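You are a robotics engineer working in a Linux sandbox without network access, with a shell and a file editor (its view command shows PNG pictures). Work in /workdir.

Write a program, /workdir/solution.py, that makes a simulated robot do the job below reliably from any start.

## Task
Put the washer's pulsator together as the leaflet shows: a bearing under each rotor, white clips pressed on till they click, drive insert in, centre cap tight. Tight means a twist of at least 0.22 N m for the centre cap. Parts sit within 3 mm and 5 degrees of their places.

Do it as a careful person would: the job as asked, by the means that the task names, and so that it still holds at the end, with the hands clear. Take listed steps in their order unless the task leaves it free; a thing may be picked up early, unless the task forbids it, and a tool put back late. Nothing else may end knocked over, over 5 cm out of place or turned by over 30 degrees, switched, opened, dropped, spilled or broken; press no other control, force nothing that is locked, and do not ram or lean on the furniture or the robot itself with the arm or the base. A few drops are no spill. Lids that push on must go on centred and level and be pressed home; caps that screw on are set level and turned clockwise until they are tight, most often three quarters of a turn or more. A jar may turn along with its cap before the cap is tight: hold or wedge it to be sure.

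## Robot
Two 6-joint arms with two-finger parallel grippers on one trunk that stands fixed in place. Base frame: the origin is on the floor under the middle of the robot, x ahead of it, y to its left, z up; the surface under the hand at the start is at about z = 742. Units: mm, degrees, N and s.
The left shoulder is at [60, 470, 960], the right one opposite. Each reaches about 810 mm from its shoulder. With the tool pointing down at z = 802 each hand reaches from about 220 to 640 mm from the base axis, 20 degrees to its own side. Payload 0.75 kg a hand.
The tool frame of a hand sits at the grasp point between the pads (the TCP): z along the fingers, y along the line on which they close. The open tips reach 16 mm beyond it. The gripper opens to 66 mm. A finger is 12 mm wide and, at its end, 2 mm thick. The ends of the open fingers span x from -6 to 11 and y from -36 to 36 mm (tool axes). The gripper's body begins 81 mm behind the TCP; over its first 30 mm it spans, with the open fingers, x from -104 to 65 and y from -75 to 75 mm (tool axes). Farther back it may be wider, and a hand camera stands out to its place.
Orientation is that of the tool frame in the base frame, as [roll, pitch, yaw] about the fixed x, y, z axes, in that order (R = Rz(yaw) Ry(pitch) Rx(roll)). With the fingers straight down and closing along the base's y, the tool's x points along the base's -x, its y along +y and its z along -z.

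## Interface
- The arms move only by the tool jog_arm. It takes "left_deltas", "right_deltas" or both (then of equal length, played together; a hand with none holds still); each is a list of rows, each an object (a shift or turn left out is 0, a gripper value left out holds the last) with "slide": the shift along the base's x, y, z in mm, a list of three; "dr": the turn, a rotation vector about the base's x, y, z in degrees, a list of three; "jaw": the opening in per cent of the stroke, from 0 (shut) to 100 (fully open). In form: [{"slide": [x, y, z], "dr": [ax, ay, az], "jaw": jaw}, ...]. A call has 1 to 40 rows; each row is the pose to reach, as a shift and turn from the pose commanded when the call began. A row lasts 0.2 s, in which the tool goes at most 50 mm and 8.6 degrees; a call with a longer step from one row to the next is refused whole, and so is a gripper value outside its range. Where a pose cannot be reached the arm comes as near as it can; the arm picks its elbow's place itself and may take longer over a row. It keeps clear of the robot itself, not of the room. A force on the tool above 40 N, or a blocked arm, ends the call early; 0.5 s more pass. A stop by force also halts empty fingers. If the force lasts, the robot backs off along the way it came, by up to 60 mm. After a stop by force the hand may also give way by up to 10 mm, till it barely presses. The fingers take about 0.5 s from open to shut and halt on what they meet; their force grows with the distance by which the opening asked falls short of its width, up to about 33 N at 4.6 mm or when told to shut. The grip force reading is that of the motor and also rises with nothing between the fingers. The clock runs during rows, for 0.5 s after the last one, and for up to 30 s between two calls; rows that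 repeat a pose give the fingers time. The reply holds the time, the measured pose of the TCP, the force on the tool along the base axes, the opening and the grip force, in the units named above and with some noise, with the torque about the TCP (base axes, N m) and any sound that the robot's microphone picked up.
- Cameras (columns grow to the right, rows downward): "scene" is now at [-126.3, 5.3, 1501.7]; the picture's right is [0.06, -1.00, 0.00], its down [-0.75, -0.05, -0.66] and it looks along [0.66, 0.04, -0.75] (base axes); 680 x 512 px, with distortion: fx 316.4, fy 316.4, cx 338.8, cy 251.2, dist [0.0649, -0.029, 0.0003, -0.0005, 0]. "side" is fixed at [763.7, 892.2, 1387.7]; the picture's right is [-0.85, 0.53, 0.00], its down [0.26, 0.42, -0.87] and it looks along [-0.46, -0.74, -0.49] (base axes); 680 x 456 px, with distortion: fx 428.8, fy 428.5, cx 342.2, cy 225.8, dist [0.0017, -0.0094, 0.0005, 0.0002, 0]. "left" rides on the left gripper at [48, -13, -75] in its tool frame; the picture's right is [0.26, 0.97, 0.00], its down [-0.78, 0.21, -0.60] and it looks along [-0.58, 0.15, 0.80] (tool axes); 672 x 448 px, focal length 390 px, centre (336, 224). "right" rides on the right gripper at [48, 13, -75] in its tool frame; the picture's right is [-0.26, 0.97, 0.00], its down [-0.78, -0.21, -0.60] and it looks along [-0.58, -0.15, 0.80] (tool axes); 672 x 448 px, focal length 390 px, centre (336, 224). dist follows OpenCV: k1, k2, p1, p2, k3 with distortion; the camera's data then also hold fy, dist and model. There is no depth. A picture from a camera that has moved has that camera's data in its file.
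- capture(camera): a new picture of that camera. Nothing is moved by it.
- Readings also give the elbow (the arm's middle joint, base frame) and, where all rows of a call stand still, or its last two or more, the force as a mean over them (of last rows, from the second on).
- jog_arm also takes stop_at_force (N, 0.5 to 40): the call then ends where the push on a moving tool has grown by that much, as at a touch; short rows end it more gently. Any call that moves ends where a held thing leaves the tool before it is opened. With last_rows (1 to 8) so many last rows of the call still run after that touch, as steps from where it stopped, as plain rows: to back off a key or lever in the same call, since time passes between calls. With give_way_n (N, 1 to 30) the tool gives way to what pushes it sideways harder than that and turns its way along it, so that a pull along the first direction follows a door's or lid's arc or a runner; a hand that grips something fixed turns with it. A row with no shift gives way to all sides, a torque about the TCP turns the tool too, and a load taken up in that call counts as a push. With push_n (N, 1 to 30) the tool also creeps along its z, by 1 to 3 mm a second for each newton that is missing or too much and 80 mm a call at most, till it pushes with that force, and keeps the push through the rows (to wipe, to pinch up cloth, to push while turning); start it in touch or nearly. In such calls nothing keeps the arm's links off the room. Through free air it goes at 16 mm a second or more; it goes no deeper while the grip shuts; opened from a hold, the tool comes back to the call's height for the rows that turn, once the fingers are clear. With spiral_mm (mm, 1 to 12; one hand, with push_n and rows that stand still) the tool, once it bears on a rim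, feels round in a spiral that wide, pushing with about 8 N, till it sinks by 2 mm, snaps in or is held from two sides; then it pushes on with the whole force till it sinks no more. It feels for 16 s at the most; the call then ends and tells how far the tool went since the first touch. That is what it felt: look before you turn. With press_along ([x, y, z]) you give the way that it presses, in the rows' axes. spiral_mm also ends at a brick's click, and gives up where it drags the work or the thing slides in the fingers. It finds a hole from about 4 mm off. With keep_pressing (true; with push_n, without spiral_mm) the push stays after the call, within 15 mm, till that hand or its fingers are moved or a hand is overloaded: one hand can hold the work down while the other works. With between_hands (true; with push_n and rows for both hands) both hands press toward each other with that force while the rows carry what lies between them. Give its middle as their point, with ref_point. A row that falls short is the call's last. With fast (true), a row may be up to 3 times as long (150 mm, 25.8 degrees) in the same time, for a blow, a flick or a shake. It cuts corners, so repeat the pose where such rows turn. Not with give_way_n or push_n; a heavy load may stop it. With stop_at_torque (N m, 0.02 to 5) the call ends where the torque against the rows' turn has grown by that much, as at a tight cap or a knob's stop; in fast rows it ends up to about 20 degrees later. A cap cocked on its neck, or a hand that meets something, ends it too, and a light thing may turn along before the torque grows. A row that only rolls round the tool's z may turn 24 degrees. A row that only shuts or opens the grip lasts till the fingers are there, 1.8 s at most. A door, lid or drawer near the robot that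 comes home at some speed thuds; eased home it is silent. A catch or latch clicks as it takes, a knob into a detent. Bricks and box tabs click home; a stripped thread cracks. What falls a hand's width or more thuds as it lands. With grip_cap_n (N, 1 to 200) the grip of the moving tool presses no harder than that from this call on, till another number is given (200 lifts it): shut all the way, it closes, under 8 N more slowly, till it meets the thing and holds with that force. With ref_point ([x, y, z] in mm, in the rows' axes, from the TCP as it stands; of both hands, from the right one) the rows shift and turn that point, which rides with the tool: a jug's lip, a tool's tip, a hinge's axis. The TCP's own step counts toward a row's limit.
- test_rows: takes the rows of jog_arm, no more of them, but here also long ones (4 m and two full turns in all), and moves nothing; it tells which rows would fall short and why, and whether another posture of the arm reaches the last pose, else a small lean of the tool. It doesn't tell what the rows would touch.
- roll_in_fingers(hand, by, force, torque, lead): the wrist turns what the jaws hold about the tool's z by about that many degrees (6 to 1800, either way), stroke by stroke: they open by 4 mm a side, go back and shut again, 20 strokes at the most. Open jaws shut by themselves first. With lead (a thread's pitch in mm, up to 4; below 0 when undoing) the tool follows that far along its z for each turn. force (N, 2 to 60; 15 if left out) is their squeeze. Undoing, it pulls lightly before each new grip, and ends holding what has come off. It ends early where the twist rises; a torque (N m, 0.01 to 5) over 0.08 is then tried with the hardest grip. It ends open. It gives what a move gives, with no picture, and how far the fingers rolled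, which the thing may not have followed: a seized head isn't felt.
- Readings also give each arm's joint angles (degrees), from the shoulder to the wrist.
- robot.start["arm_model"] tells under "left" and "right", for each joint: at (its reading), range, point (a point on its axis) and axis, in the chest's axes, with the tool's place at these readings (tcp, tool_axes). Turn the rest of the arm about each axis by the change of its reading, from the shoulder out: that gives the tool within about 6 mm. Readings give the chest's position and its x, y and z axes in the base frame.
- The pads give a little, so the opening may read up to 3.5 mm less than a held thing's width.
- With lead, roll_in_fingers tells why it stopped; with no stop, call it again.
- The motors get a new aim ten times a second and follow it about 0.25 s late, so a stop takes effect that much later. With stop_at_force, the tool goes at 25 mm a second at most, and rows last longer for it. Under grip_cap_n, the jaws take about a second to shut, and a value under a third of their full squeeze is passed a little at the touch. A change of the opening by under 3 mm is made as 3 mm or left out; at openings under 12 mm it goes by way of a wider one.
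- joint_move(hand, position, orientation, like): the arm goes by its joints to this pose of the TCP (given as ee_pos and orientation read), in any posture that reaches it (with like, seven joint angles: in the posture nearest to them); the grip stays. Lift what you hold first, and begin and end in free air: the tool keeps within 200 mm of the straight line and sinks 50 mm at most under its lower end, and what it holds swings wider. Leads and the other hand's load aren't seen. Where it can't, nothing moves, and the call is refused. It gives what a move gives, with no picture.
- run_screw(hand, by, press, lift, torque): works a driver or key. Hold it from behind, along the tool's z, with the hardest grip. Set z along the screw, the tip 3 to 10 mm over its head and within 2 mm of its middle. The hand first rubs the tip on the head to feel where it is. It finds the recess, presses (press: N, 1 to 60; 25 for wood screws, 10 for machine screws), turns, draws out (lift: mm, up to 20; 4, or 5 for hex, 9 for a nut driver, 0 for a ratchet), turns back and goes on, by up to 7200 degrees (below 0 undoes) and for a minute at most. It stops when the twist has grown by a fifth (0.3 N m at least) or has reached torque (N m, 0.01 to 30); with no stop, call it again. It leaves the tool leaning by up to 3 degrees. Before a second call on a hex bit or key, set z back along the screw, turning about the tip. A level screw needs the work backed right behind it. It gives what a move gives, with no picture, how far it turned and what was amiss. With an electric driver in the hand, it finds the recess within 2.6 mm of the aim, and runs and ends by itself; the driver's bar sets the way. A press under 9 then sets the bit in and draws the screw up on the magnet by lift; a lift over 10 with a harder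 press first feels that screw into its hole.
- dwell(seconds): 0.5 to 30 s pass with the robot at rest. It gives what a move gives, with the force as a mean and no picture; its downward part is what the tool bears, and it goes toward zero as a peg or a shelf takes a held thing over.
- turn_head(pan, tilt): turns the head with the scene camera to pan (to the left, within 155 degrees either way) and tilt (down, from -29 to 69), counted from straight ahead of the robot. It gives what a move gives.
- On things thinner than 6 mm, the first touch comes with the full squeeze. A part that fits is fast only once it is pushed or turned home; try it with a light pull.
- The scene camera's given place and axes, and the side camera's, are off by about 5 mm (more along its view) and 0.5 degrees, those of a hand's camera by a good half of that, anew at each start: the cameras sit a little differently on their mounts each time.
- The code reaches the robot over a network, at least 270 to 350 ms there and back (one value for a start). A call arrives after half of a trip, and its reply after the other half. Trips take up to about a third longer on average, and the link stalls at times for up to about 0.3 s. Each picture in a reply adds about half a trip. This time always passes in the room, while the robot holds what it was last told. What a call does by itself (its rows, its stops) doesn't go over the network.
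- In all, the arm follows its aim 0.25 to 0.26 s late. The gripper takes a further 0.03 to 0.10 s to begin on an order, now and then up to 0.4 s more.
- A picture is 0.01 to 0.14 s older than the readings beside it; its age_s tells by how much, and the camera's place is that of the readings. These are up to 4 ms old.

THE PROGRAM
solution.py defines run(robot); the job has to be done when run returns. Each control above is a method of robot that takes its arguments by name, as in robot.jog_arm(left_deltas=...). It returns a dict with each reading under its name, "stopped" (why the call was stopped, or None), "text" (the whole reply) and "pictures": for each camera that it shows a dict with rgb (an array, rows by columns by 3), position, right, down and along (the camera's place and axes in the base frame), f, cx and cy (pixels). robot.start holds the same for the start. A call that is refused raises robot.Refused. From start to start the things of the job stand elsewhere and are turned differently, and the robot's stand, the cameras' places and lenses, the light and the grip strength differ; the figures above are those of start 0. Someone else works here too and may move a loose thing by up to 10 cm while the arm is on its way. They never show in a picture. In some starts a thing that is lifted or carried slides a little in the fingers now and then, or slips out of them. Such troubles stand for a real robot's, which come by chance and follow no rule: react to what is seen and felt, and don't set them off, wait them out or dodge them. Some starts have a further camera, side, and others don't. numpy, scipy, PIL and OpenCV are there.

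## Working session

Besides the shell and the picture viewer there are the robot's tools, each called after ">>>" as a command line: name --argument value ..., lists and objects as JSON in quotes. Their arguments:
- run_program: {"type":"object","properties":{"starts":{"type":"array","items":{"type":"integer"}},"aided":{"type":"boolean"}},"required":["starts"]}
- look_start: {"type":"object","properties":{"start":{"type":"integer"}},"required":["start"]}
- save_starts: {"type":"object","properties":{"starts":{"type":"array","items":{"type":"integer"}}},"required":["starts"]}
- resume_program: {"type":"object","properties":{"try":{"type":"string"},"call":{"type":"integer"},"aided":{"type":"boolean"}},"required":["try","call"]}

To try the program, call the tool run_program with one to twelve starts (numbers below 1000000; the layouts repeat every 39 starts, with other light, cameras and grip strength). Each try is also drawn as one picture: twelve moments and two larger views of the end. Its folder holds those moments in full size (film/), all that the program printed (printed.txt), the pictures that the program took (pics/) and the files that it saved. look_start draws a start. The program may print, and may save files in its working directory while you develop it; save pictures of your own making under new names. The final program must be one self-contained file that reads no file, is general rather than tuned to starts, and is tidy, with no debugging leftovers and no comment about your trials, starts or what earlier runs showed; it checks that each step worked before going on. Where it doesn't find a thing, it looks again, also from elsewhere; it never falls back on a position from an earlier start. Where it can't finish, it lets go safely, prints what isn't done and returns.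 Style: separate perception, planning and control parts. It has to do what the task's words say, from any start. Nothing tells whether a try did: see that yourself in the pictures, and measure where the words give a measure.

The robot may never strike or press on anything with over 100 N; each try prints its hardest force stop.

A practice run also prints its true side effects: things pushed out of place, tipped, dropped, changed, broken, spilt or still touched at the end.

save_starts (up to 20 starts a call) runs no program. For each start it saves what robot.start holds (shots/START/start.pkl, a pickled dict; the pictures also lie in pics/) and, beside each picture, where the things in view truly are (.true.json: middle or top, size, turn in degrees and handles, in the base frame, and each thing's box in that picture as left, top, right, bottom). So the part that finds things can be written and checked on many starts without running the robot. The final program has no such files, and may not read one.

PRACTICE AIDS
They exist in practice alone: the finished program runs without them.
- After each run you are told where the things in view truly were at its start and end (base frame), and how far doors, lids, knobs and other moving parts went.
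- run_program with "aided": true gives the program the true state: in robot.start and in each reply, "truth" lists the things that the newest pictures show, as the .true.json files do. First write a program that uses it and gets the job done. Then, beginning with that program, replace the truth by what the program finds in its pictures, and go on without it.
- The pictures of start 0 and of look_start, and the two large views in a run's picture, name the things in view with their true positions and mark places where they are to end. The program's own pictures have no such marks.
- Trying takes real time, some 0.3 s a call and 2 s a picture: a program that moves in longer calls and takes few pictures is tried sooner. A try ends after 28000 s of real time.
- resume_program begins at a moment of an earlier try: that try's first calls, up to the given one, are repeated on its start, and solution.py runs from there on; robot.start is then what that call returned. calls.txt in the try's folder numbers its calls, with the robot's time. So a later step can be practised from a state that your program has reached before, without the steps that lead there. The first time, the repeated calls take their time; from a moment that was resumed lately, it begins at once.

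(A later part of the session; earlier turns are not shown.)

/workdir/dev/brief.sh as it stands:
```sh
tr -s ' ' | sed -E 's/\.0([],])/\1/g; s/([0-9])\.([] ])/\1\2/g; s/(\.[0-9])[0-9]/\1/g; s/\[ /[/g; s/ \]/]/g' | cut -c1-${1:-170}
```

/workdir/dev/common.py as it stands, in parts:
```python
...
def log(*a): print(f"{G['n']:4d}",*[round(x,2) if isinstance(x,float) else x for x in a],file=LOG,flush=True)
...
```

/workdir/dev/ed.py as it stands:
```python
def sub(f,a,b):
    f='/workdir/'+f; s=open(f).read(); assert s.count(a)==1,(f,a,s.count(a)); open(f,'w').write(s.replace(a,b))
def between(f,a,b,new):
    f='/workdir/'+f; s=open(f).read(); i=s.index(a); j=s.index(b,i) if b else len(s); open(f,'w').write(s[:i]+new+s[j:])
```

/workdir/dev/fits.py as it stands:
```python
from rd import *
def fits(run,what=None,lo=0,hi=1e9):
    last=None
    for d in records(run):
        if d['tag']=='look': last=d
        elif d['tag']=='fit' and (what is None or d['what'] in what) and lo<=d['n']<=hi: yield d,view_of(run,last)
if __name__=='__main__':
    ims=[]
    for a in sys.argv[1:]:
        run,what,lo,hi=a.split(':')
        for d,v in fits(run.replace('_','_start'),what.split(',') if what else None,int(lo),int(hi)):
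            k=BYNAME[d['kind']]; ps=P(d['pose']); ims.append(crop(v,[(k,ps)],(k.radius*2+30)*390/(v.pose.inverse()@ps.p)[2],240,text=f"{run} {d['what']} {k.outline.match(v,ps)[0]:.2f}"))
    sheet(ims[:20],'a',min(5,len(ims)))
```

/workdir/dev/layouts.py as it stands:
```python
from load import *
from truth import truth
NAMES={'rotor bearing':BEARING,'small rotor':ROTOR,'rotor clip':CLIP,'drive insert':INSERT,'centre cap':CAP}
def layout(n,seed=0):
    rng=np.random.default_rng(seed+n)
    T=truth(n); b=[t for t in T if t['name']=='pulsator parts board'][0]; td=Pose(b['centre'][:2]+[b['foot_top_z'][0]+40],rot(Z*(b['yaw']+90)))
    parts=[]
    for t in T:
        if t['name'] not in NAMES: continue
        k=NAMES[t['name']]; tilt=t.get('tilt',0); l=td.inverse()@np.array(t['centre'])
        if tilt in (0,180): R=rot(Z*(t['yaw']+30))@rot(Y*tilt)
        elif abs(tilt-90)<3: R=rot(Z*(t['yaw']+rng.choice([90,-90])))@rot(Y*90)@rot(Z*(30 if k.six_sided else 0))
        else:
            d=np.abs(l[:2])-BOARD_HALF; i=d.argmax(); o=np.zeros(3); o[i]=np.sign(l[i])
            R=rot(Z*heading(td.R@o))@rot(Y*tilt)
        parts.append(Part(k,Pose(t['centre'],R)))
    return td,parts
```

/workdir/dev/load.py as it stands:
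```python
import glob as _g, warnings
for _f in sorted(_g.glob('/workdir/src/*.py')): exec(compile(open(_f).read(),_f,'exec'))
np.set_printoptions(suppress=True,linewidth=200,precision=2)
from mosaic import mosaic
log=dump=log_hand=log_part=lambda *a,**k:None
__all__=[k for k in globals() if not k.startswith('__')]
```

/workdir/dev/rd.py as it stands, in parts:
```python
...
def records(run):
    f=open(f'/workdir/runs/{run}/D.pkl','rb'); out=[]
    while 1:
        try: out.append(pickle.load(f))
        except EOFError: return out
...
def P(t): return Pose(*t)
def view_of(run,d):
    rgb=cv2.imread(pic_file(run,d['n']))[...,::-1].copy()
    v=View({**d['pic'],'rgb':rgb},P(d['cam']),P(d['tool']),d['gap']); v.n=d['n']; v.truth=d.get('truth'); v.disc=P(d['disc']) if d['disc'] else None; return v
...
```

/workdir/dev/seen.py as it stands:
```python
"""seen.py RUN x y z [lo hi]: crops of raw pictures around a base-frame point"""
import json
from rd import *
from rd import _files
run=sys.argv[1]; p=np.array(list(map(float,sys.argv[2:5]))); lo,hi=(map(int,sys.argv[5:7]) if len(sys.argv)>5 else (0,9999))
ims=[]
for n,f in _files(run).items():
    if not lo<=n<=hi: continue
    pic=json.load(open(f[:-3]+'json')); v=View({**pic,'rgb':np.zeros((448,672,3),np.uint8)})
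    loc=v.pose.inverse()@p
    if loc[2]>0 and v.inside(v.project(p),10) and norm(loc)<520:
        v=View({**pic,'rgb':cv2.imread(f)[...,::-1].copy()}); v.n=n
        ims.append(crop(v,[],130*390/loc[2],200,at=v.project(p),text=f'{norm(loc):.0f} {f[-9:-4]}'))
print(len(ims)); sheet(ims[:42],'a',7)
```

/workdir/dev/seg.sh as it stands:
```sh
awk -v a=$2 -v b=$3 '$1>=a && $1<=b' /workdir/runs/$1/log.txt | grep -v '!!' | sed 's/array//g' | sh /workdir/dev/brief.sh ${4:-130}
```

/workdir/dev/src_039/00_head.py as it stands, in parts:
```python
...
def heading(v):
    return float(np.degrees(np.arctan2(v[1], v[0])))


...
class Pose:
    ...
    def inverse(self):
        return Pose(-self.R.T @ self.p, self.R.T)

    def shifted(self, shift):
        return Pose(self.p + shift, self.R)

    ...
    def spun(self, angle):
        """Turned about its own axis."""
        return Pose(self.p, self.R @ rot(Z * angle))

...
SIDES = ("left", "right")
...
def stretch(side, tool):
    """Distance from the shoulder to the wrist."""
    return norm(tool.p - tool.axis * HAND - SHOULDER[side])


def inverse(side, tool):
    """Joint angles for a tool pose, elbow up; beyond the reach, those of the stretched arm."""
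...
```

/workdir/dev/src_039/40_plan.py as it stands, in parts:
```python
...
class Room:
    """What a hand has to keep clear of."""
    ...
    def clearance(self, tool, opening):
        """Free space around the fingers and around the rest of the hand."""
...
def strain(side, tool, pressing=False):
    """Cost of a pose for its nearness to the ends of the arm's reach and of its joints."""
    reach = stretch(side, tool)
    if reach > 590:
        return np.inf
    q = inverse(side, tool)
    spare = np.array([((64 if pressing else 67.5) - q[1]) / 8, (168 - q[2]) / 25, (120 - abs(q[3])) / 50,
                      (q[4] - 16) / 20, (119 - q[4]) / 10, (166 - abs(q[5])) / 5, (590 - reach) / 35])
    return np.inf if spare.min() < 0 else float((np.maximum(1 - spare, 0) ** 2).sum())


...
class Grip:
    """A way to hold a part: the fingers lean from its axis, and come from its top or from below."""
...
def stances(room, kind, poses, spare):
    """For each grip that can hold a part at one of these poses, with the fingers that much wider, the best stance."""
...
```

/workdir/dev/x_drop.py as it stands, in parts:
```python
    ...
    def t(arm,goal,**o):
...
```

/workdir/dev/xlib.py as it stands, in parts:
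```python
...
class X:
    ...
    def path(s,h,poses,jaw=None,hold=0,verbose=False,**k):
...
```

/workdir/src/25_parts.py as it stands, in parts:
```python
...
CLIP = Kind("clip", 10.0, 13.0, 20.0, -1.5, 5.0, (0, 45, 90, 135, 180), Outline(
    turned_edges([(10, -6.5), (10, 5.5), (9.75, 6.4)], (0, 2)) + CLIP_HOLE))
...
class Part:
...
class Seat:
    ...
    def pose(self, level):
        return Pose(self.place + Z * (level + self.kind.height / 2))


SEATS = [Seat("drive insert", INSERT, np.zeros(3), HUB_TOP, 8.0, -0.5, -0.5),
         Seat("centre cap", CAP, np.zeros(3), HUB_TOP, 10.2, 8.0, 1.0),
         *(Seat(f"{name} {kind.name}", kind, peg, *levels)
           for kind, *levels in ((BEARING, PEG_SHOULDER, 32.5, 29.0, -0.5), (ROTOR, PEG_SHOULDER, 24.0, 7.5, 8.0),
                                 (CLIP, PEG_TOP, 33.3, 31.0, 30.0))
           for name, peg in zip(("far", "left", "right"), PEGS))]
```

```bash
cd /workdir && cat dev/t_plan.py; sh dev/seg.sh 039_start120 0 230 170 | grep -v -e 'on seat' -e sight -e search -e None | cut -c1-130 | head -50; ls shots | tr '\n' ' '; ls runs/039_start120 runs/039_start120/film
```

```text
from layouts import *
import time,sys
for n in map(int,sys.argv[1:]):
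    td,parts=layout(n); out=[]; fitted=[]; t0=time.time()
    pt=hard_to_reach(Room(td,parts)); pl=pt is not None and plan_pull(Room(td,parts),pt)
    if pl:
        for p in in_boards_way(Room(td,parts),pl[2]):
            tr=plan_putting_by(Room(td,[o for o in parts if o is not p]),p); out.append(f'BY {p.kind.name} {tr and round(tr.cost)}')
            if tr: p.pose=tr.end.pose
        out.append(f'PULL{norm(pl[2]):.0f}/{angle_between(pl[1].axis,-Z):.0f}/{abs(wrap(angle_between(pl[1].R[:,1],pl[2]),180)):.0f}')
        for p in parts:
            if ground_level(td.inverse()@p.pose.p)==BOARD_TOP: p.pose=p.pose.shifted(pl[2])
        td=td.shifted(pl[2])
        for p in parts:
            l=td.inverse()@p.pose.p; d=BOARD_HALF+p.kind.radius-np.abs(l[:2])
            if l[2]-p.kind.rest_height(angle_between(p.pose.axis,Z))<-34 and d.min()>0 and lies_level(p.pose): i=d.argmin(); l[i]+=np.sign(l[i])*d[i]; p.pose=Pose(td@l,p.pose.R); out.append('pushed')
            elif not lies_level(p.pose) and d.min()>p.kind.radius+5: p.pose=p.pose.shifted(pl[2])
    for seat in SEATS:
        cands=[p for p in parts if p.kind is seat.kind]
        goal=td@seat.pose(seat.resting)
        room=lambda but:Room(td,[p for p in parts+fitted if p is not but])
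        if cands:
            s=''
            for step in range(5):
                tr=cheapest(filter(None,(plan_transfer(room(p),p,goal,0) for p in cands)))
                if tr is None or tr.cost>REGRIP_COST: tr=cheapest(filter(None,(plan_transfer(room(p),p,goal,3) for p in cands)))
                if tr is None: s+=f'FAIL{[(td.inverse()@p.pose.p).round().tolist()+[round(angle_between(p.pose.axis,Z))] for p in cands]}'; parts.remove(cands[0]); break
                s+=f"{tr.grip.side[0].upper()}{tr.grip.lean}{'b' if tr.grip.from_below else ''}{'c' if tr.grip.on_corners else ''}:{tr.cost:.0f}"+('' if tr.final else f'>{round(angle_between(tr.end.pose.axis,Z))}>')
                if tr.final: parts.remove(tr.part); break
                tr.part.pose=tr.end.pose; cands=[tr.part]
        else: s='-'
        if seat.kind in (BEARING,CLIP):
            pr=plan_press(room(None),seat.kind,td@(seat.place+Z*(seat.mouth+seat.kind.height)),td@(seat.place+Z*(seat.home+seat.kind.height)))
            s+='/NOPRESS' if pr is None else f'/{pr[0][0]}{round(angle_between(pr[1].axis,-Z))}'
        if seat.kind is CAP:
            st=plan_strokes(room(None),td@seat.pose(0)); s+='/NOSTROKE' if st is None else f'/{st[0].side[0]}{st[0].lean}x{5*len(st[1])}'
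        fitted.append(Part(seat.kind,td@seat.pose(seat.home))); out.append(s)
    print(n,' '.join(out),f'{time.time()-t0:.0f}s',flush=True)
 18 calibrated left 7 [534.7 1.4 784.0] [-0.6 0.2 -0.0 0.7 -3.5 1.5 0.1 -0.0 0.8 3.1 3.9 0.2 0.0 -0.0]
 33 calibrated right 7 [537.3 3.9 783.8] [-0.5 0.0 -0.0 0.9 -3.3 -0.7 0.1 0.1 6.5 2.2 -6.6 -0.0 -0.3 -0.0]
 37 inspect clip [-151 -305 -21] tilt 0 0.9 ('err', ([2., -1., -0]), 0)
 39 inspect clip [-191 -365 -33] tilt 180 0.8 ('err', ([3., -2., -0]), 180)
 43 inspect centre cap [49 -384 -11] tilt 0 0.9 ('err', ([2., -0., 0]), 0)
 45 inspect drive insert [84 -311 -13] tilt 0 0.7 ('err', ([3., 0., -1]), 0)
 49 inspect drive insert [84 -311 -13] tilt 0 0.6 ('err', ([3., 0., 0]), 0)
 51 inspect drive insert [84 -311 -14] tilt 0 0.7 ('err', ([3., 1., -1]), 0)
 62 inspect rotor [35 307 -17] tilt 0 0.9 ('err', ([-3., 1., -1]), 0)
 64 inspect bearing [79 215 -18] tilt 0 0.8 ('err', ([-3., 1., 1]), 0)
 66 inspect bearing [-10 215 -17] tilt 0 0.9 ('err', ([-3., 0., 1]), 0)
 70 inspect bearing [-101 215 -18] tilt 0 0.8 ('err', ([-3., -1., 1]), 0)
 74 inspect clip [182 150 -33] tilt 0 0.9 ('err', ([-2., 1., -1]), 0)
 86 inspect rotor [-139 417 -16] tilt 0 0.8 ('err', ([-5., -1., -1]), 0)
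 96 inspect rotor [51 412 -16] tilt 0 0.8 ('err', ([-5., 2., -1]), 0)
 96 == put by clip right -10 20.0 353.1
 99 again [-8.3 2.0 0.0] [0 -180 0] 0.1
 99 TROUBLE the clip is no longer where it was
 106 inspect clip [-182 -423 -33] tilt 180 0.8 ('err', ([3., -3., -0]), 180)
 106 == put by clip right -10 20.0 383.4
 108 again [-0.6 0.6 2.4] [-0 -0 0] 0.9
 114 again [-0.2 -0.0 0.2] [-0 -0 -0] 0.9
 114 grasp miss [0.8 -0.4 -0.0]
 115 gap 18.5
 117 hand [-0.2 0.1 -0.0] 0.8 free [-0.3 0.1 -0.0] [0.0 -0.9 -0.0] 0.8 gap 18.5 (([-11.6, 0.7, 0.3]), 180)
 119 hand [-0.0 -0.0 -0.0] 0.9 free [0 -0.0 -0.2] [0.2 -1.2 0.0] 0.9 gap 18.5 (([-12.3, 1.1, 0.6]), 180)
 131 inspect clip [-71 -167 -20] tilt 180 0.8 ('err', ([0., 1., 1]), 180)
 140 come down [0.1 0.4 -0.7]
 142 pull 9.4 [30.9 -12.8 -0.7] [-1.2 -1.2 -0.7] [21.5 -7.6 -3.1]
 143 pull 9.4 [23.0 -13.2 -0.8] [-5.5 -2.9 -0.8] [16.7 -5.5 -1.6]
 144 pull 9.4 [18.6 -13.4 -0.7] [-6.4 -4.4 -0.7] [16.7 -7.0 -2.5]
 145 pull 9.4 [12.0 -13.8 -0.8] [-9.5 -6.1 -0.8] [14.3 -6.5 -1.6]
 146 pull 9.4 [11.7 -13.6 -0.8] [-6.2 -7.1 -0.8] [18.6 -10.1 -3.2]
 147 pull 9.4 [5.7 -12.8 -0.8] [-8.6 -7.6 -0.8] [15.2 -8.3 -1.9]
 148 pull 9.4 [4.9 -12.6 -0.9] [-5.9 -8.7 -0.9] [18.7 -11.0 -2.8]
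 149 pull 9.4 [-1.7 -11.6 -0.9] [-9.0 -9.0 -0.9] [15.9 -9.3 -2.6]
 169 calibrated left 7 [500.9 2.5 783.6] [-0.9 0.3 -0.0 0.7 -3.5 1.5 0.0 -0.0 0.7 3.1 4.0 0.3 0.0 -0.0]
 184 calibrated right 7 [506.5 7.9 783.5] [-0.5 0.0 0.0 0.9 -3.4 -0.7 0.1 0.1 6.5 2.2 -6.5 -0.1 -0.4 -0.0]
 188 inspect clip [-75 -165 -20] tilt 180 0.9 ('err', ([-0., 1., 1]), 180)
 192 inspect drive insert [75 -314 -13] tilt 0 0.7 ('err', ([-2., -0., -1]), 0)
 197 inspect bearing [87 213 -18] tilt 0 0.8 ('err', ([1., -0., 1]), 0)
 199 inspect bearing [-3 215 -17] tilt 0 0.9 ('err', ([1., 1., 1]), 0)
 204 inspect centre cap [38 -386 -11] tilt 0 0.9 ('err', ([-2., -1., 1]), 0)
 206 inspect clip [-161 -301 -20] tilt 0 0.8 ('err', ([-2., -0., 0]), 0)
 211 inspect clip [226 130 -33] tilt 0 0.8 ('err', ([2., -1., -1]), 0)
 216 inspect drive insert [82 -314 -14] tilt 23 0.5 ('err', ([5., -1., -2]), 0)
 218 inspect drive insert [75 -314 -14] tilt 0 0.7 ('err', ([-2., -1., -1]), 0)
 225 inspect rotor [46 306 -16] tilt 1 0.9 ('err', ([1., 1., -1]), 0)
 229 inspect bearing [-94 217 -17] tilt 0 0.8 ('err', ([0., 0., 2]), 0)
0 1 10 11 117 118 119 12 120 121 122 123 124 125 126 127 128 129 13 130 131 132 133 134 135 136 137 138 139 14 140 141 142 143 144 145 146 147 148 149 15 150 151 152 153 154 155 16 164 17 18 19 2 20 21 22 23 24 25 26 27 28 29 3 30 31 32 33 34 35 36 37 38 4 5 6 7 8 9 runs/039_start120:
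D.pkl
calls.txt
film
film.png
log.txt
pics
printed.txt
solution.py

runs/039_start120/film:
00_0s.png
01_77s.png
02_251s.png
03_510s.png
04_888s.png
05_1286s.png
06_1730s.png
07_2444s.png
08_2873s.png
09_3181s.png
10_3860s.png
11_4277s.png
```

```bash
cd /workdir/dev && export OMP_NUM_THREADS=1 && cat layouts.py && cat > t_l3.py <<'EOF'
from layouts import *
for n in (3,120):
    td,parts=layout(n); print(n,td.p,heading(td.R[:,0]))
    for p in parts:
        l=td.inverse()@p.pose.p
        if l[0]>160:
            print(p.kind.name,p.pose.p,l)
            for side in SIDES:
              for lean in range(30,75,5):
                g=Grip(side,CLIP,lean); best=None
                for spin in range(0,360,5):
                    tool=p.pose.spun(spin)@g.tool; q=inverse(side,tool); s=stretch(side,tool)
                    if s<600 and (best is None or q[1]<best[0][1]): best=(q,s,spin,strain(side,tool),Room(td,[]).clearance(tool,32),Room(td.shifted(-X*33),[]).clearance(tool,32))
                if best: print(side,lean,best)
EOF
python t_l3.py; python t_plan.py 3 120 8 125; python seen.py 2>/dev/null; python fits.py 039_120:inspect:1677:1677 >/dev/null; python - <<'EOF'
from rd import *
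L={r['n']:r for r in records('039_start120') if r['tag']=='look'}
a=view_of('039_start120',L[1677]).rgb; b=cv2.imread('/workdir/runs/039_start120/film/11_4277s.png')[...,::-1]
b=cv2.resize(b,(int(b.shape[1]*448/b.shape[0]),448)); cv2.imwrite('/workdir/tmp/a.png',np.hstack([a,b])[...,::-1])
EOF
```

```text
from load import *
from truth import truth
NAMES={'rotor bearing':BEARING,'small rotor':ROTOR,'rotor clip':CLIP,'drive insert':INSERT,'centre cap':CAP}
def layout(n,seed=0):
    rng=np.random.default_rng(seed+n)
    T=truth(n); b=[t for t in T if t['name']=='pulsator parts board'][0]; td=Pose(b['centre'][:2]+[b['foot_top_z'][0]+40],rot(Z*(b['yaw']+90)))
    parts=[]
    for t in T:
        if t['name'] not in NAMES: continue
        k=NAMES[t['name']]; tilt=t.get('tilt',0); l=td.inverse()@np.array(t['centre'])
        if tilt in (0,180): R=rot(Z*(t['yaw']+30))@rot(Y*tilt)
        elif abs(tilt-90)<3: R=rot(Z*(t['yaw']+rng.choice([90,-90])))@rot(Y*90)@rot(Z*(30 if k.six_sided else 0))
        else:
            d=np.abs(l[:2])-BOARD_HALF; i=d.argmax(); o=np.zeros(3); o[i]=np.sign(l[i])
            R=rot(Z*heading(td.R@o))@rot(Y*tilt)
        parts.append(Part(k,Pose(t['centre'],R)))
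    return td,parts
3 [524.   5. 788.] -1.0
clip [711. 151. 755.] [184.42 149.24 -33.  ]
left 40 (array([-25.9 ,  69.64,  37.24,  -1.3 ,  33.13,   1.93]), 590.1581416752101, 280, inf, (np.float64(-0.12021558528360643), np.float64(11.051217961886579)), (np.float64(4.572123903134752), np.float64(25.912460896493144)))
left 45 (array([-25.87,  66.33,  46.61,  -2.12,  22.07,   2.77]), 577.0928819641575, 280, 1.6130499734197359, (np.float64(-1.3931912621272815), np.float64(6.588619142957043)), (np.float64(3.9289321881344677), np.float64(16.410259710444052)))
left 50 (array([-25.85,  64.58,  53.18,  -4.16,  12.28,   4.81]), 565.6201018645622, 280, inf, (np.float64(-1.604638531204058), np.float64(0.7987869998092947)), (np.float64(3.3999999999998636), np.float64(6.763919830000532)))
left 55 (array([-25.82,  63.79,  58.06, -17.02,   3.3 ,  17.67]), 555.8963154774559, 280, inf, (np.float64(-1.7060307780028943), np.float64(-8.206713086067452)), (np.float64(3.3999999999998636), np.float64(-2.747820689758555)))
left 60 (array([ -25.8 ,   63.77,   61.64, -169.11,    5.51,  169.76]), 548.1161732509757, 280, inf, (np.float64(-1.7764576326189072), np.float64(-17.586029917179786)), (np.float64(3.3999999999998636), np.float64(-12.31703785419927)))
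left 65 (array([ -25.78,   64.42,   64.12, -175.28,   13.58,  175.93]), 542.4251575119242, 280, inf, (np.float64(-1.8135670057037814), np.float64(-25.115037180897048)), (np.float64(0.620262720231473), np.float64(-21.87090414264867)))
left 70 (array([ -25.76,   65.64,   65.59, -176.79,   21.25,  177.43]), 538.9354733483154, 280, inf, (np.float64(-4.568836762180386), np.float64(-31.33670886386949)), (np.float64(-3.443721656383808), np.float64(-31.33670886386949)))
120 [524.   5. 787.] -1.0
clip [711. 151. 753.] [184.42 149.24 -34.  ]
left 40 (array([-25.9 ,  69.89,  37.13,  -1.3 ,  32.99,   1.93]), 590.2936902176283, 280, inf, (np.float64(-0.9192762613663614), np.float64(10.506211280512801)), (np.float64(2.5721239031347523), np.float64(24.912460896493144)))
left 45 (array([-25.87,  66.59,  46.5 ,  -2.14,  21.93,   2.78]), 577.274807338717, 280, 1.6846949675208784, (np.float64(-1.6993684983810464), np.float64(6.588619142957043)), (np.float64(1.9289321881344677), np.float64(15.410259710444052)))
left 50 (array([-25.85,  64.84,  53.06,  -4.21,  12.14,   4.86]), 565.8539619683753, 280, inf, (np.float64(-1.882965566198333), np.float64(0.032742556690323)), (np.float64(1.3999999999998636), np.float64(5.763919830000532)))
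left 55 (array([-25.82,  64.06,  57.92, -17.73,   3.17,  18.38]), 556.1863706284655, 280, inf, (np.float64(-1.9543893749428953), np.float64(-9.025865130356465)), (np.float64(1.3999999999998636), np.float64(-3.747820689758555)))
left 60 (array([ -25.8 ,   64.06,   61.49, -169.35,    5.64,  170.  ]), 548.4668093200595, 280, inf, (np.float64(-1.9929576326189071), np.float64(-18.05984915506626)), (np.float64(1.3999999999998636), np.float64(-13.31703785419927)))
left 65 (array([ -25.78,   64.71,   63.94, -175.32,   13.69,  175.97]), 542.8397511942699, 280, inf, (np.float64(-2.151597955024336), np.float64(-25.92211042086629)), (np.float64(-0.37225919220029624), np.float64(-22.87090414264867)))
left 70 (array([ -25.76,   65.94,   65.39, -176.8 ,   21.36,  177.44]), 539.4162019937812, 280, inf, (np.float64(-5.578301492204698), np.float64(-32.33670886386949)), (np.float64(-4.330610789655921), np.float64(-32.33670886386949)))
3 BY clip 20 PULL38/10/0 R-30:0 R-25:0/l25x125 L-35:1/l40 L-10:0/l0 L-30:0/r8 L-35:1 L-10:0 L-30:0 R-40:2/l40 L45:11/l0 R40b:13>90>R-55:2/r8 44s
120 BY clip 20 PULL38/10/0 R-30:0 R-25:0/l25x125 L-35:1/l40 L-10:0/l0 L-30:0/r8 L-35:1 L-10:0 L-30:0 R-40:3/l40 L45:12/l0 R40b:13>90>R-55:2/r8 44s
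8 BY clip 18 PULL38/0/4 L-50c:5 L-30:0/l-5x185 L-10:0/l0 L-10:0/l0 L-20:0/l0 L-10:0 - - L-10:0/l0 L-40:3/l0 -/l0 9s
125 BY rotor 18 BY rotor 18 BY clip 18 PULL38/0/3 R-50c:5 R-10:0/r0x185 L-40:1/r16 L-10:0/l0 L-25:0/r0 L-40:1 L-10:0 L-25:0 R-20:0/r16 L-5:0/l0 R-30:3/r0 12s
```

View /workdir/tmp/a.png

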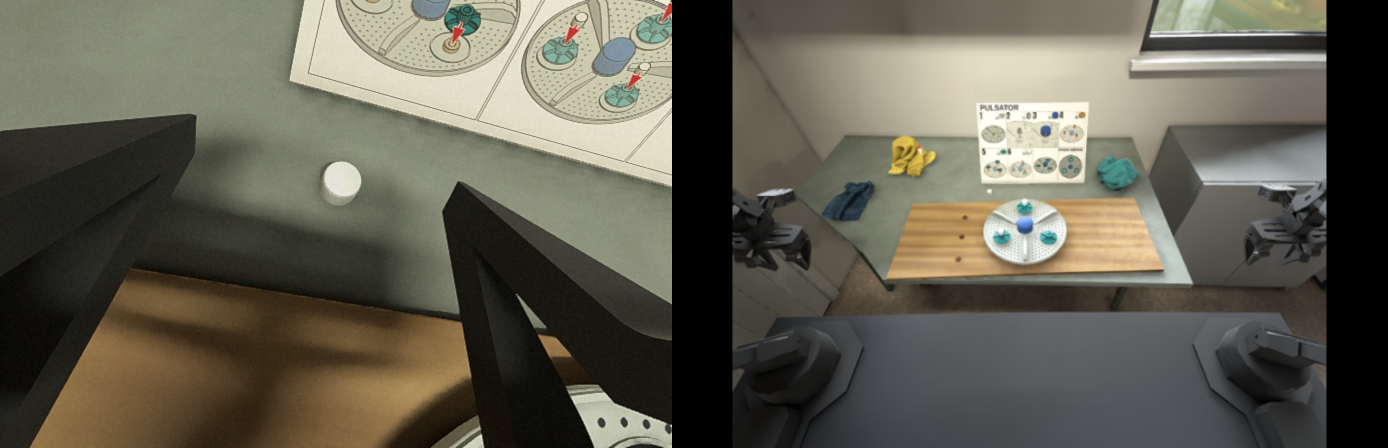

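```bash
cd /workdir/dev && export OMP_NUM_THREADS=1 && cat > t_l3.py <<'EOF'
from rd import *
R=records('039_start120')
f=[r for r in R if r['tag']=='fit' and r['n'] in(211,1677)]; L={r['n']:r for r in R if r['tag']=='look'}
first=P(L[74]['disc'])
for r in f:
    disc=P(L[r['n']]['disc']); pose=P(r['pose']); print(pose.p,disc.p,heading(disc.R[:,0]),heading(first.R[:,0]))
    for lean in (40,45,50):
        g=Grip('left',CLIP,lean)
        for spin in range(0,360,15):
            tool=pose.spun(spin)@g.tool; s=stretch('left',tool)
            if s<595:
                room=Room(disc,[]); a=room.clearance(tool,32); room.points=room.points[(disc.inverse()@room.points)[:,0]<200]
                print(lean,spin,round(s),inverse('left',tool).round(),round(strain('left',tool),1),np.round(a,1),np.round(room.clearance(tool,32),1))
print([(t['name'],t['centre'],t.get('size')) for t in L[1677]['truth']])
EOF
python t_l3.py
```

```text
[724.69 150.29 750.12] [506.59   7.97 783.59] 3.270308337304741 -1.5116646524469057
45 330 591 [-25.  72.  37.  -8.  27.  11.] inf [ 3.  13.8] [ 3.  13.8]
45 345 593 [-28.  73.  34.  19.  30. -26.] inf [ 3.  14.4] [ 3.  14.4]
50 315 590 [-20.  73.  37. -41.  29.  54.] inf [2.5 4.6] [2.5 4.6]
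50 330 579 [-24.  69.  45. -15.  17.  18.] inf [2.5 6.3] [2.5 6.3]
50 345 582 [-29.  70.  43.  31.  21. -38.] inf [2.5 6.3] [2.5 6.3]
[724.46 150.26 750.08] [506.59   7.97 783.59] 3.270308337304741 -1.5116646524469057
45 330 590 [-25.  71.  37.  -8.  27.  11.] inf [ 2.9 13.9] [ 2.9 13.9]
45 345 593 [-28.  73.  35.  19.  30. -26.] inf [ 2.9 14.2] [ 2.9 14.2]
50 315 590 [-20.  73.  37. -41.  29.  54.] inf [2.4 4.5] [2.4 4.5]
50 330 579 [-24.  69.  45. -15.  17.  18.] inf [2.4 6.3] [2.4 6.3]
50 345 582 [-29.  70.  43.  31.  21. -38.] inf [2.4 6.3] [2.4 6.3]
[('rotor bearing', [1128.0, 1068.0, 20.0], [26.0, 26.0, 8.0]), ('small rotor', [581.0, 10.0, 804.0], [56.0, 56.0, 22.0]), ('rotor bearing', [449.0, 85.0, 789.0], [26.0, 26.0, 8.0]), ('small rotor', [450.0, -68.0, 796.0], [56.0, 56.0, 22.0]), ('rotor bearing', [582.0, 10.0, 789.0], [26.0, 26.0, 8.0]), ('small rotor', [449.0, 85.0, 804.0], [56.0, 56.0, 22.0]), ('drive insert', [494.0, 9.0, 799.0], [19.0, 22.0, 28.0]), ('rotor clip', [582.0, 10.0, 822.0], [20.0, 20.0, 13.0]), ('rotor clip', [449.0, 85.0, 822.0], [20.0, 20.0, 13.0]), ('rotor clip', [711.0, 151.0, 753.0], [20.0, 20.0, 13.0]), ('centre cap', [494.0, 9.0, 802.0], [54.0, 54.0, 31.0]), ('pulsator disc', [494.0, 9.0, 792.0], [280.0, 280.0, 60.0]), ('pulsator parts board', [494.0, 9.0, 760.0], [840.0, 320.0, 26.0]), ('pulsator leaflet', [860.0, -22.0, 879.0], [420.0, 193.0, 265.0])]
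```

```bash
cd /workdir/dev && export OMP_NUM_THREADS=1 && python - <<'EOF'
from rd import *
s=pickle.load(open('/workdir/shots/120/start.pkl','rb'))
m=s['arm_model']['left']
print({k:v for k,v in m.items()} if isinstance(m,dict) else m)
print(s['chest position'] if 'chest position' in s else s.keys())
for f in sorted(glob.glob('/workdir/runs/03[569]_*/D.pkl')):
    run=os.path.basename(os.path.dirname(f))
    for r in records(run):
        if r['tag']=='look' and r['n']>34 and r.get('truth'):
            b=[t for t in r['truth'] if t['name']=='pulsator disc']
            if b:
                l=[x for x in open(f'/workdir/runs/{run}/log.txt') if 'calibrated' in x][:2]
                print(run,b[0]['centre'],(P(r['disc']).p-b[0]['centre']).round()); break
EOF
```

```text
{'at': [-36.86, 4.1, 0.0, 101.87, -0.07, 76.24, -36.89], 'range': [[-175.0, 175.0], [-104.0, 70.0], [0.0, 0.0], [2.0, 178.0], [-175.0, 175.0], [-105.0, 126.0], [-175.0, 175.0]], 'point': [[60.0, 470.0, -48.1], [60.0, 470.0, 0.0], [60.0, 470.0, 0.0], [124.7, 518.5, 295.0], [278.5, 633.8, 239.9], [355.5, 691.5, 212.4], [352.1, 689.2, 107.7]], 'axis': [[0.0, 0.0, -1.0], [-0.5998, 0.8001, 0.0], [0.0, 0.0, 0.0], [-0.5998, 0.8001, 0.0], [-0.7692, -0.5767, 0.2752], [-0.5996, 0.8003, 0.0012], [0.0317, 0.0222, 0.9993]], 'slides': [False, False, False, False, False, False, False], 'tcp': [349.2, 687.1, 12.8], 'tool_axes': [[-0.9995, 0.0005, 0.0309], [-0.0002, 0.9998, -0.0222], [-0.0309, -0.0222, -0.9993]]}
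[-0.1, -0.0, 960.0]
035_start120 [524.0, 5.0, 792.0] [ 14.  -3. -12.]
035_start123 [397.0, 175.0, 785.0] [ 6. -5. -7.]
035_start125 [463.0, -22.0, 778.0] [ 4.  3. -7.]
035_start128 [473.0, 67.0, 779.0] [ 1.  1. -7.]
035_start130 [477.0, 59.0, 785.0] [ 5.  1. -8.]
035_start131 [455.0, 29.0, 782.0] [ 2.  2. -8.]
035_start132 [539.0, -20.0, 783.0] [ -3.  -1. -13.]
035_start133 [465.0, 41.0, 783.0] [ 6.  2. -8.]
035_start134 [492.0, -25.0, 778.0] [ 3. -4. -7.]
035_start135 [500.0, 68.0, 789.0] [ 1.  6. -9.]
035_start136 [553.0, -75.0, 786.0] [ 0. -3. -8.]
035_start141 [609.0, 60.0, 793.0] [-3. -5. -8.]
036_start120 [524.0, 5.0, 792.0] [14. -1. -8.]
036_start125 [463.0, -22.0, 778.0] [ 4.  3. -7.]
036_start131 [455.0, 29.0, 782.0] [ 2.  2. -8.]
036_start132 [539.0, -20.0, 783.0] [-3. -4. -9.]
036_start135 [500.0, 68.0, 789.0] [ 1.  6. -9.]
036_start137 [506.0, -84.0, 794.0] [ 0. -2. -8.]
036_start138 [486.0, 34.0, 777.0] [-2. -2. -7.]
036_start139 [490.0, 151.0, 785.0] [ 3. -5. -7.]
036_start140 [519.0, 31.0, 779.0] [ 3.  4. -8.]
036_start141 [609.0, 60.0, 793.0] [-3. -5. -8.]
036_start142 [526.0, 144.0, 794.0] [-1.  4. -8.]
036_start143 [477.0, 46.0, 779.0] [ 0. -4. -6.]
039_start120 [524.0, 5.0, 792.0] [13. -1. -8.]
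039_start243 [499.0, 6.0, 793.0] [ -3.   7. -10.]
039_start244 [516.0, 78.0, 795.0] [-2. -1. -5.]
039_start247 [478.0, 59.0, 782.0] [ 4.  2. -9.]
039_start250 [465.0, 41.0, 793.0] [ 6.  2. -8.]
039_start251 [492.0, -25.0, 785.0] [ 3. -4. -8.]
039_start252 [500.0, 68.0, 780.0] [ 2.  6. -9.]
039_start254 [457.0, -80.0, 776.0] [-1. -2. -8.]
039_start255 [506.0, 132.0, 791.0] [-2. -2. -6.]
039_start256 [490.0, 151.0, 786.0] [ 3. -5. -7.]
039_start257 [467.0, 78.0, 788.0] [ 2.  4. -7.]
039_start259 [526.0, 144.0, 785.0] [-0.  3. -8.]
```

```bash
cd /workdir && export OMP_NUM_THREADS=1 && cat > tmp/e.py <<'EOF'
import sys; sys.path.insert(0,'/workdir/dev')
from ed import *
sub('src/40_plan.py','''    """Cost of a pose for its nearness to the ends of the arm's reach and of its joints."""''','''    """Cost of a pose for its nearness to the ends of the arm's reach and joints; their very ends are a last resort."""''')
sub('src/40_plan.py','''    return np.inf if spare.min() < 0 else float((np.maximum(1 - spare, 0) ** 2).sum())''','''    return np.inf if spare.min() < -0.28 else float((np.maximum(1 - spare, 0) ** 2).sum() + 25 * (spare.min() < 0))''')
EOF
python tmp/e.py && sh dev/build.sh && cd dev && cat > t_l3.py <<'EOF'
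from rd import *
for run in ('039_start120','036_start120','035_start120'):
  R=records(run); L={r['n']:r for r in R if r['tag']=='look'}
  for r in R:
    if r['tag']=='fit' and r['kind']=='clip' and P(r['pose']).p[0]>700:
        disc=P(L[r['n']]['disc']); pose=P(r['pose']); print(run,r['n'],pose.p,disc.p)
        room=Room(disc,[Part(s.kind,disc@s.pose(s.home)) for s in SEATS])
        for g,s in stances(room,CLIP,[pose],12).items():
            t=pose.spun(s.spin)@g.tool; print('   ',g.side,g.lean,round(s.cost,1),inverse(g.side,t).round(1),np.round(room.clearance(t,32),1))
EOF
python t_l3.py; ls /workdir/runs | grep -e 'start8$' -e start47 -e start86 -e start164 -e start125 -e 'start3$' -e start42 -e start81; python t_plan.py 164
```

```text
1998 solution.py
039_start120 74 [723.73 148.94 750.59] [537.38   3.96 783.84]
039_start120 211 [724.69 150.29 750.12] [506.59   7.97 783.59]
    left 50 35.0 [-24.5  68.9  45.2 -15.   16.6  18. ] [2.5 6.3]
039_start120 1677 [724.46 150.26 750.08] [506.59   7.97 783.59]
    left 50 35.1 [-24.5  68.8  45.3 -15.   16.5  18. ] [2.4 6.3]
036_start120 105 [724.46 150.17 750.29] [537.54   3.85 783.66]
036_start120 265 [724.48 150.46 750.36] [509.21  26.22 783.76]
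    left 50 55.0 [-24.5  68.7  45.4 -15.1  16.5  18. ] [2.6 6.4]
036_start120 1164 [724.52 150.5  750.43] [509.21  26.22 783.76]
    left 50 54.9 [-24.5  68.7  45.4 -15.1  16.5  18. ] [2.8 6.4]
035_start120 145 [725.09 148.42 746.57] [506.82 -22.12 779.97]
035_start120 2236 [725.37 148.31 746.55] [504.23 -16.81 779.97]
006_start3
017_start42
017_start47
032_start81
035_start125
036_start125
164 BY rotor 19 BY clip 18 PULL38/0/4 L-50bc:5 L-30:0/l-5x185 L-10:0/l0 L-10:0/l0 L-20:0/l0 L-10:0 L-10:0 - L-10:0/l0 L-40:4/l0 -/l0 9s
```

>>> run_program --starts '[120,159,198,164]' --aided true

```text
start 120: the program ran to its end; ended at 2522 s after 1060 calls; force stops 0; side effects: none; picture: runs/040_start120/film.png
truly, at the start (base frame, mm): rotor bearing middle [430.0, 222.0, 767.0], turned -91.0 degrees; small rotor middle [397.0, 425.0, 770.0], turned 179.0 degrees; rotor bearing middle [520.0, 220.0, 767.0], turned -91.0 degrees; small rotor middle [568.0, 311.0, 770.0], turned -27.0 degrees; rotor bearing middle [610.0, 218.0, 767.0], turned -91.0 degrees; small rotor middle [587.0, 414.0, 770.0], turned 9.0 degrees; drive insert middle [600.0, -308.0, 773.0], turned -93.0 degrees; rotor clip middle [365.0, -296.0, 765.0], turned -118.0 degrees; rotor clip middle [324.0, -354.0, 753.0], turned -42.0 degrees; rotor clip middle [711.0, 151.0, 753.0], turned 23.0 degrees; centre cap middle [564.0, -380.0, 774.0], turned 164.0 degrees; pulsator disc middle [524.0, 5.0, 792.0], turned -91.0 degrees; pulsator parts board middle [524.0, 5.0, 760.0], turned -91.0 degrees
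truly, at the end (base frame, mm): rotor bearing middle [446.0, -65.0, 789.0], turned 30.0 degrees; small rotor middle [446.0, -65.0, 804.0], turned -44.0 degrees; rotor bearing middle [447.0, 87.0, 789.0], turned 76.0 degrees; small rotor middle [448.0, 87.0, 804.0], turned -145.0 degrees; rotor bearing middle [579.0, 10.0, 789.0], turned -30.0 degrees; small rotor middle [579.0, 11.0, 804.0], turned 52.0 degrees; drive insert middle [491.0, 11.0, 799.0], turned 29.0 degrees; rotor clip middle [579.0, 10.0, 822.0], turned -46.0 degrees; rotor clip middle [447.0, 87.0, 822.0], turned 59.0 degrees; rotor clip middle [446.0, -65.0, 822.0], turned 30.0 degrees; centre cap middle [491.0, 11.0, 802.0], turned -86.0 degrees
left bearing: the left arm stopped: stopped in row 15 (left hand): the held thing left the tool; the commanded pose is now the measured one

start 159: the simulator could not run this start; take another

start 198: the program ran to its end; ended at 2367 s after 1008 calls; force stops 0; side effects: none; picture: runs/040_start198/film.png
truly, at the start (base frame, mm): rotor bearing middle [430.0, 222.0, 751.0], turned -91.0 degrees; small rotor middle [397.0, 425.0, 754.0], turned 179.0 degrees; rotor bearing middle [520.0, 220.0, 751.0], turned -91.0 degrees; small rotor middle [568.0, 311.0, 754.0], turned -27.0 degrees; rotor bearing middle [610.0, 218.0, 751.0], turned -91.0 degrees; small rotor middle [587.0, 414.0, 754.0], turned 9.0 degrees; drive insert middle [600.0, -308.0, 757.0], turned -93.0 degrees; rotor clip middle [365.0, -296.0, 750.0], turned -118.0 degrees; rotor clip middle [324.0, -354.0, 738.0], turned -42.0 degrees; rotor clip middle [711.0, 151.0, 738.0], turned 23.0 degrees; centre cap middle [564.0, -380.0, 759.0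], turned 164.0 degrees; pulsator disc middle [524.0, 5.0, 776.0], turned -91.0 degrees; pulsator parts board middle [524.0, 5.0, 744.0], turned -91.0 degrees
truly, at the end (base frame, mm): rotor bearing middle [450.0, -67.0, 774.0], turned -151.0 degrees; small rotor middle [581.0, 9.0, 788.0], turned -43.0 degrees; rotor bearing middle [448.0, 85.0, 773.0], turned 62.0 degrees; small rotor middle [450.0, -67.0, 789.0], turned 6.0 degrees; rotor bearing middle [581.0, 10.0, 773.0], turned -28.0 degrees; small rotor middle [448.0, 84.0, 788.0], turned 13.0 degrees; rotor clip middle [581.0, 10.0, 806.0], turned -24.0 degrees; rotor clip middle [448.0, 85.0, 806.0], turned 32.0 degrees; rotor clip middle [711.0, 151.0, 738.0], turned 23.0 degrees; centre cap middle [493.0, 9.0, 786.0], turned 122.0 degrees
Stopped: no clip was found within reach. Not done: right clip.

start 164: the simulator could not run this start; take another
```

```bash
cd /workdir && python dev/res.py 040 | cut -c1-220 | head -60
```

```text
120(L3) 1059 RESULT [] 2515.2 snaps 3 miss 1 strokes 4 moved 3 xfers 14 []
     590   !! ['heard: thud', 'stopped in row 15 (left hand): the held thing left the tool; the commanded pose is now the measured one']
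     590 TROUBLE the left arm stopped: stopped in row 15 (left hand): the held thing left the tool; the commanded pose is now the measured one
159(L3) NO RESULT 1077 come down [ 0.08 -0.12  0.37] snaps 0 miss 0 strokes 11 moved 0 xfers 8 []
164(L8) NO RESULT  619 search [95. 75.  8.] 16 True snaps 0 miss 0 strokes 3 moved 0 xfers 6 []
198(L3) 1007 RESULT ['right clip'] 2359.1 snaps 2 miss 0 strokes 4 moved 1 xfers 12 ['right clip:[-1, 152, 30, 0]']
```

```bash
cd /workdir && ls -la runs/040_start164 runs/040_start159 | head -30; tail -5 runs/040_start159/printed.txt runs/040_start164/printed.txt; sh dev/seg.sh 040_start164 0 700 150 | grep -v -e 'on seat' -e sight -e None -e ' press ' -e 'twist' -e 'come down' -e ' hand ' -e again -e grasp -e gap -e nudged | cut -c1-120 | awk '!/search/ || (++n%6==0)' | head -70; grep -e TROUBLE -e '==' -e STROKE runs/040_start159/log.txt | cut -c1-150; free -g; df -h /workdir | tail -1
```

```text
runs/040_start159:
total 660
drwxr-xr-x   4 agent agent   4096 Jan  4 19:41 .
drwxr-xr-x 137 agent agent   4096 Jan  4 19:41 ..
drwxr-xr-x   2 agent agent  69632 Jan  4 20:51 .link
-rw-r--r--   1 agent agent 443079 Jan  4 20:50 D.pkl
-rw-r--r--   1 agent agent  27760 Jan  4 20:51 log.txt
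drwxr-xr-x   2 agent agent  12288 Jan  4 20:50 pics
-rw-r--r--   1 agent agent      0 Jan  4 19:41 printed.txt
-rw-r--r--   1 agent agent  97065 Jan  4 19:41 solution.py

runs/040_start164:
total 552
drwxr-xr-x   4 agent agent   4096 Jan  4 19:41 .
drwxr-xr-x 137 agent agent   4096 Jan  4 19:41 ..
drwxr-xr-x   2 agent agent  36864 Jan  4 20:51 .link
-rw-r--r--   1 agent agent 375004 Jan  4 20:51 D.pkl
-rw-r--r--   1 agent agent  18092 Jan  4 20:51 log.txt
drwxr-xr-x   2 agent agent  12288 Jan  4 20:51 pics
-rw-r--r--   1 agent agent      0 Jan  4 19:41 printed.txt
-rw-r--r--   1 agent agent  97065 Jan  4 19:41 solution.py
 18 calibrated left 7 [459.7 333.0 779.2] [-1.2 0.0 0.1 2.8 -0.6 -0.1 0.5 -0.6 -1.8 1.3 2.7 -0.0 0 -0.0]
 33 calibrated right 2 [462.7 342.0 779.5] [-0.0 1.3 -2.5 1.9 -0.5 0.9 0.0 0.0 -3.3 -0.3 3.3 -0.2 0.1 0.0]
 38 inspect clip [117 -324 -21] tilt 0 0.8 ('err', ([4., -0., -0]), 0)
 42 inspect clip [-196 -61 -33] tilt 0 0.7 ('err', ([2., -1., -0]), 0)
 54 inspect centre cap [154 -248 -12] tilt 0 0.9 ('err', ([3., 1., -0]), 0)
 60 search [-55 15 8] 291 True
 62 inspect bearing [-103 214 -18] tilt 0 0.8 ('err', ([-2., -2., 0]), 0)
 66 inspect bearing [-13 214 -19] tilt 0 0.8 ('err', ([-3., -2., -0]), 0)
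 73 inspect clip [-199 -495 -28] tilt 112 0.6 ('err', ([-163., -318., -8]), 0)
 86 inspect clip [171 -23 -34] tilt 0 0.9 ('err', ([-1., 1., -1]), 0)
 90 inspect bearing [77 215 -20] tilt 0 0.8 ('err', ([-3., -2., -1]), 0)
 92 search [-145 -45 -20] 143 True
 100 inspect rotor [15 388 -18] tilt 0 0.8 ('err', ([-4., -5., -3]), 0)
 106 inspect drive insert [185 -159 -30] tilt 90 0.7 ('err', ([3., -0., -0]), 90)
 108 inspect drive insert [184 -156 -30] tilt 90 0.6 ('err', ([1., 2., -1]), 90)
 110 search [215 285 -32] 52 True
 122 search [65 -405 -20] 422 True
 134 search [125 -75 -20] 221 True
 146 search [-25 315 -20] 93 True
 156 == drive insert left -60 21.1 False 550.6
 183 inspect drive insert [-69 168 -17] tilt 90 0.7 ('err', ([-1., -2., 1]), 90)
 185 inspect drive insert [-70 168 -18] tilt 90 0.8 ('err', ([-2., -1., -0]), 90)
 185 == drive insert left -50 5.3 True 620.6
 211 lowered -0.0 [-9.7 1.4 9.0] [0.4 -0.3]
 216 == centre cap left -40 2.9 True 675.4
 241 lowered 8.4 [0.9 0.1 6.2] [0.4 0.1]
 256 stroke 51.7 [0.4 -0.1 0.1]
 272 stroke 51.5 [0.6 -0.0 1.5]
 288 stroke 51.5 [0.7 0.0 0.7]
 304 stroke 51.5 [0.6 -0.1 0.6]
 320 stroke 51.7 [0.2 -0.2 0.8]
 336 stroke 51.7 [-0.1 -0.3 0.3]
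 352 stroke 51.7 [0.2 -0.2 0.5]
 357 stroke 53.3 [0.0 -0.7 -0.1]
 364 == far bearing left -10 0.0 True 941.6
 404 lowered 29.0 [0.3 0.1 8.5] [0.6 -0.6]
 412 pressing left 0.0 0.9
 441 STROKE 0 -0.5 27.5 True
 444 == left bearing left -10 0.0 True 1077.5
 466 lowered 28.6 [-1.0 0.5 10.9] [0.6 -0.2]
 474 pressing left 0.0 0.9
 511 STROKE 0 -0.4 28.3 True
 514 == right bearing left -15 0.0 True 1197.7
 536 lowered 29.7 [0.6 0.6 7.3] [0.3 -0.1]
 544 pressing left 0.0 0.8
 584 STROKE 0 -0.5 28.7 True
 589 search [-55 -75 8] 520 True
 601 search [5 -375 -20] 227 True
 613 search [245 -75 -32] 46 True
 105 == put by clip right -10 20.0 419.2
 239 == drive insert right -30 0.26 True 877.5
 272 == centre cap right -25 0.24 True 949.6
 445 == far bearing left -40 0.82 True 1282.5
 550 STROKE 0 25.34 3.39 False
 575 STROKE 0 18.48 6.86 False
 614 STROKE 0 15.82 2.66 False
 653 STROKE 1 1.64 14.18 False
 685 STROKE 0 1.59 0.05 False
 717 STROKE 1 1.59 -0.51 False
 760 STROKE 2 1.31 0.27 False
 795 STROKE 3 1.31 -0.23 False
 821 STROKE 4 1.31 -0.16 True
 824 == left bearing left -10 0.0 True 1954.6
 885 STROKE 0 0.11 27.81 True
 888 == right bearing left -35 0.44 True 2087.3
 981 STROKE 0 1.21 27.67 True
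 984 == far rotor left -40 0.85 True 2279.5
1028 == left rotor left -10 0.0 True 2362.3
               total        used        free      shared  buff/cache   available
Mem:               3           0           3           0           0           3
Swap:              0           0           0
/dev/vda        252G   13G   69G  16% /tail: option used in invalid context -- 5
```

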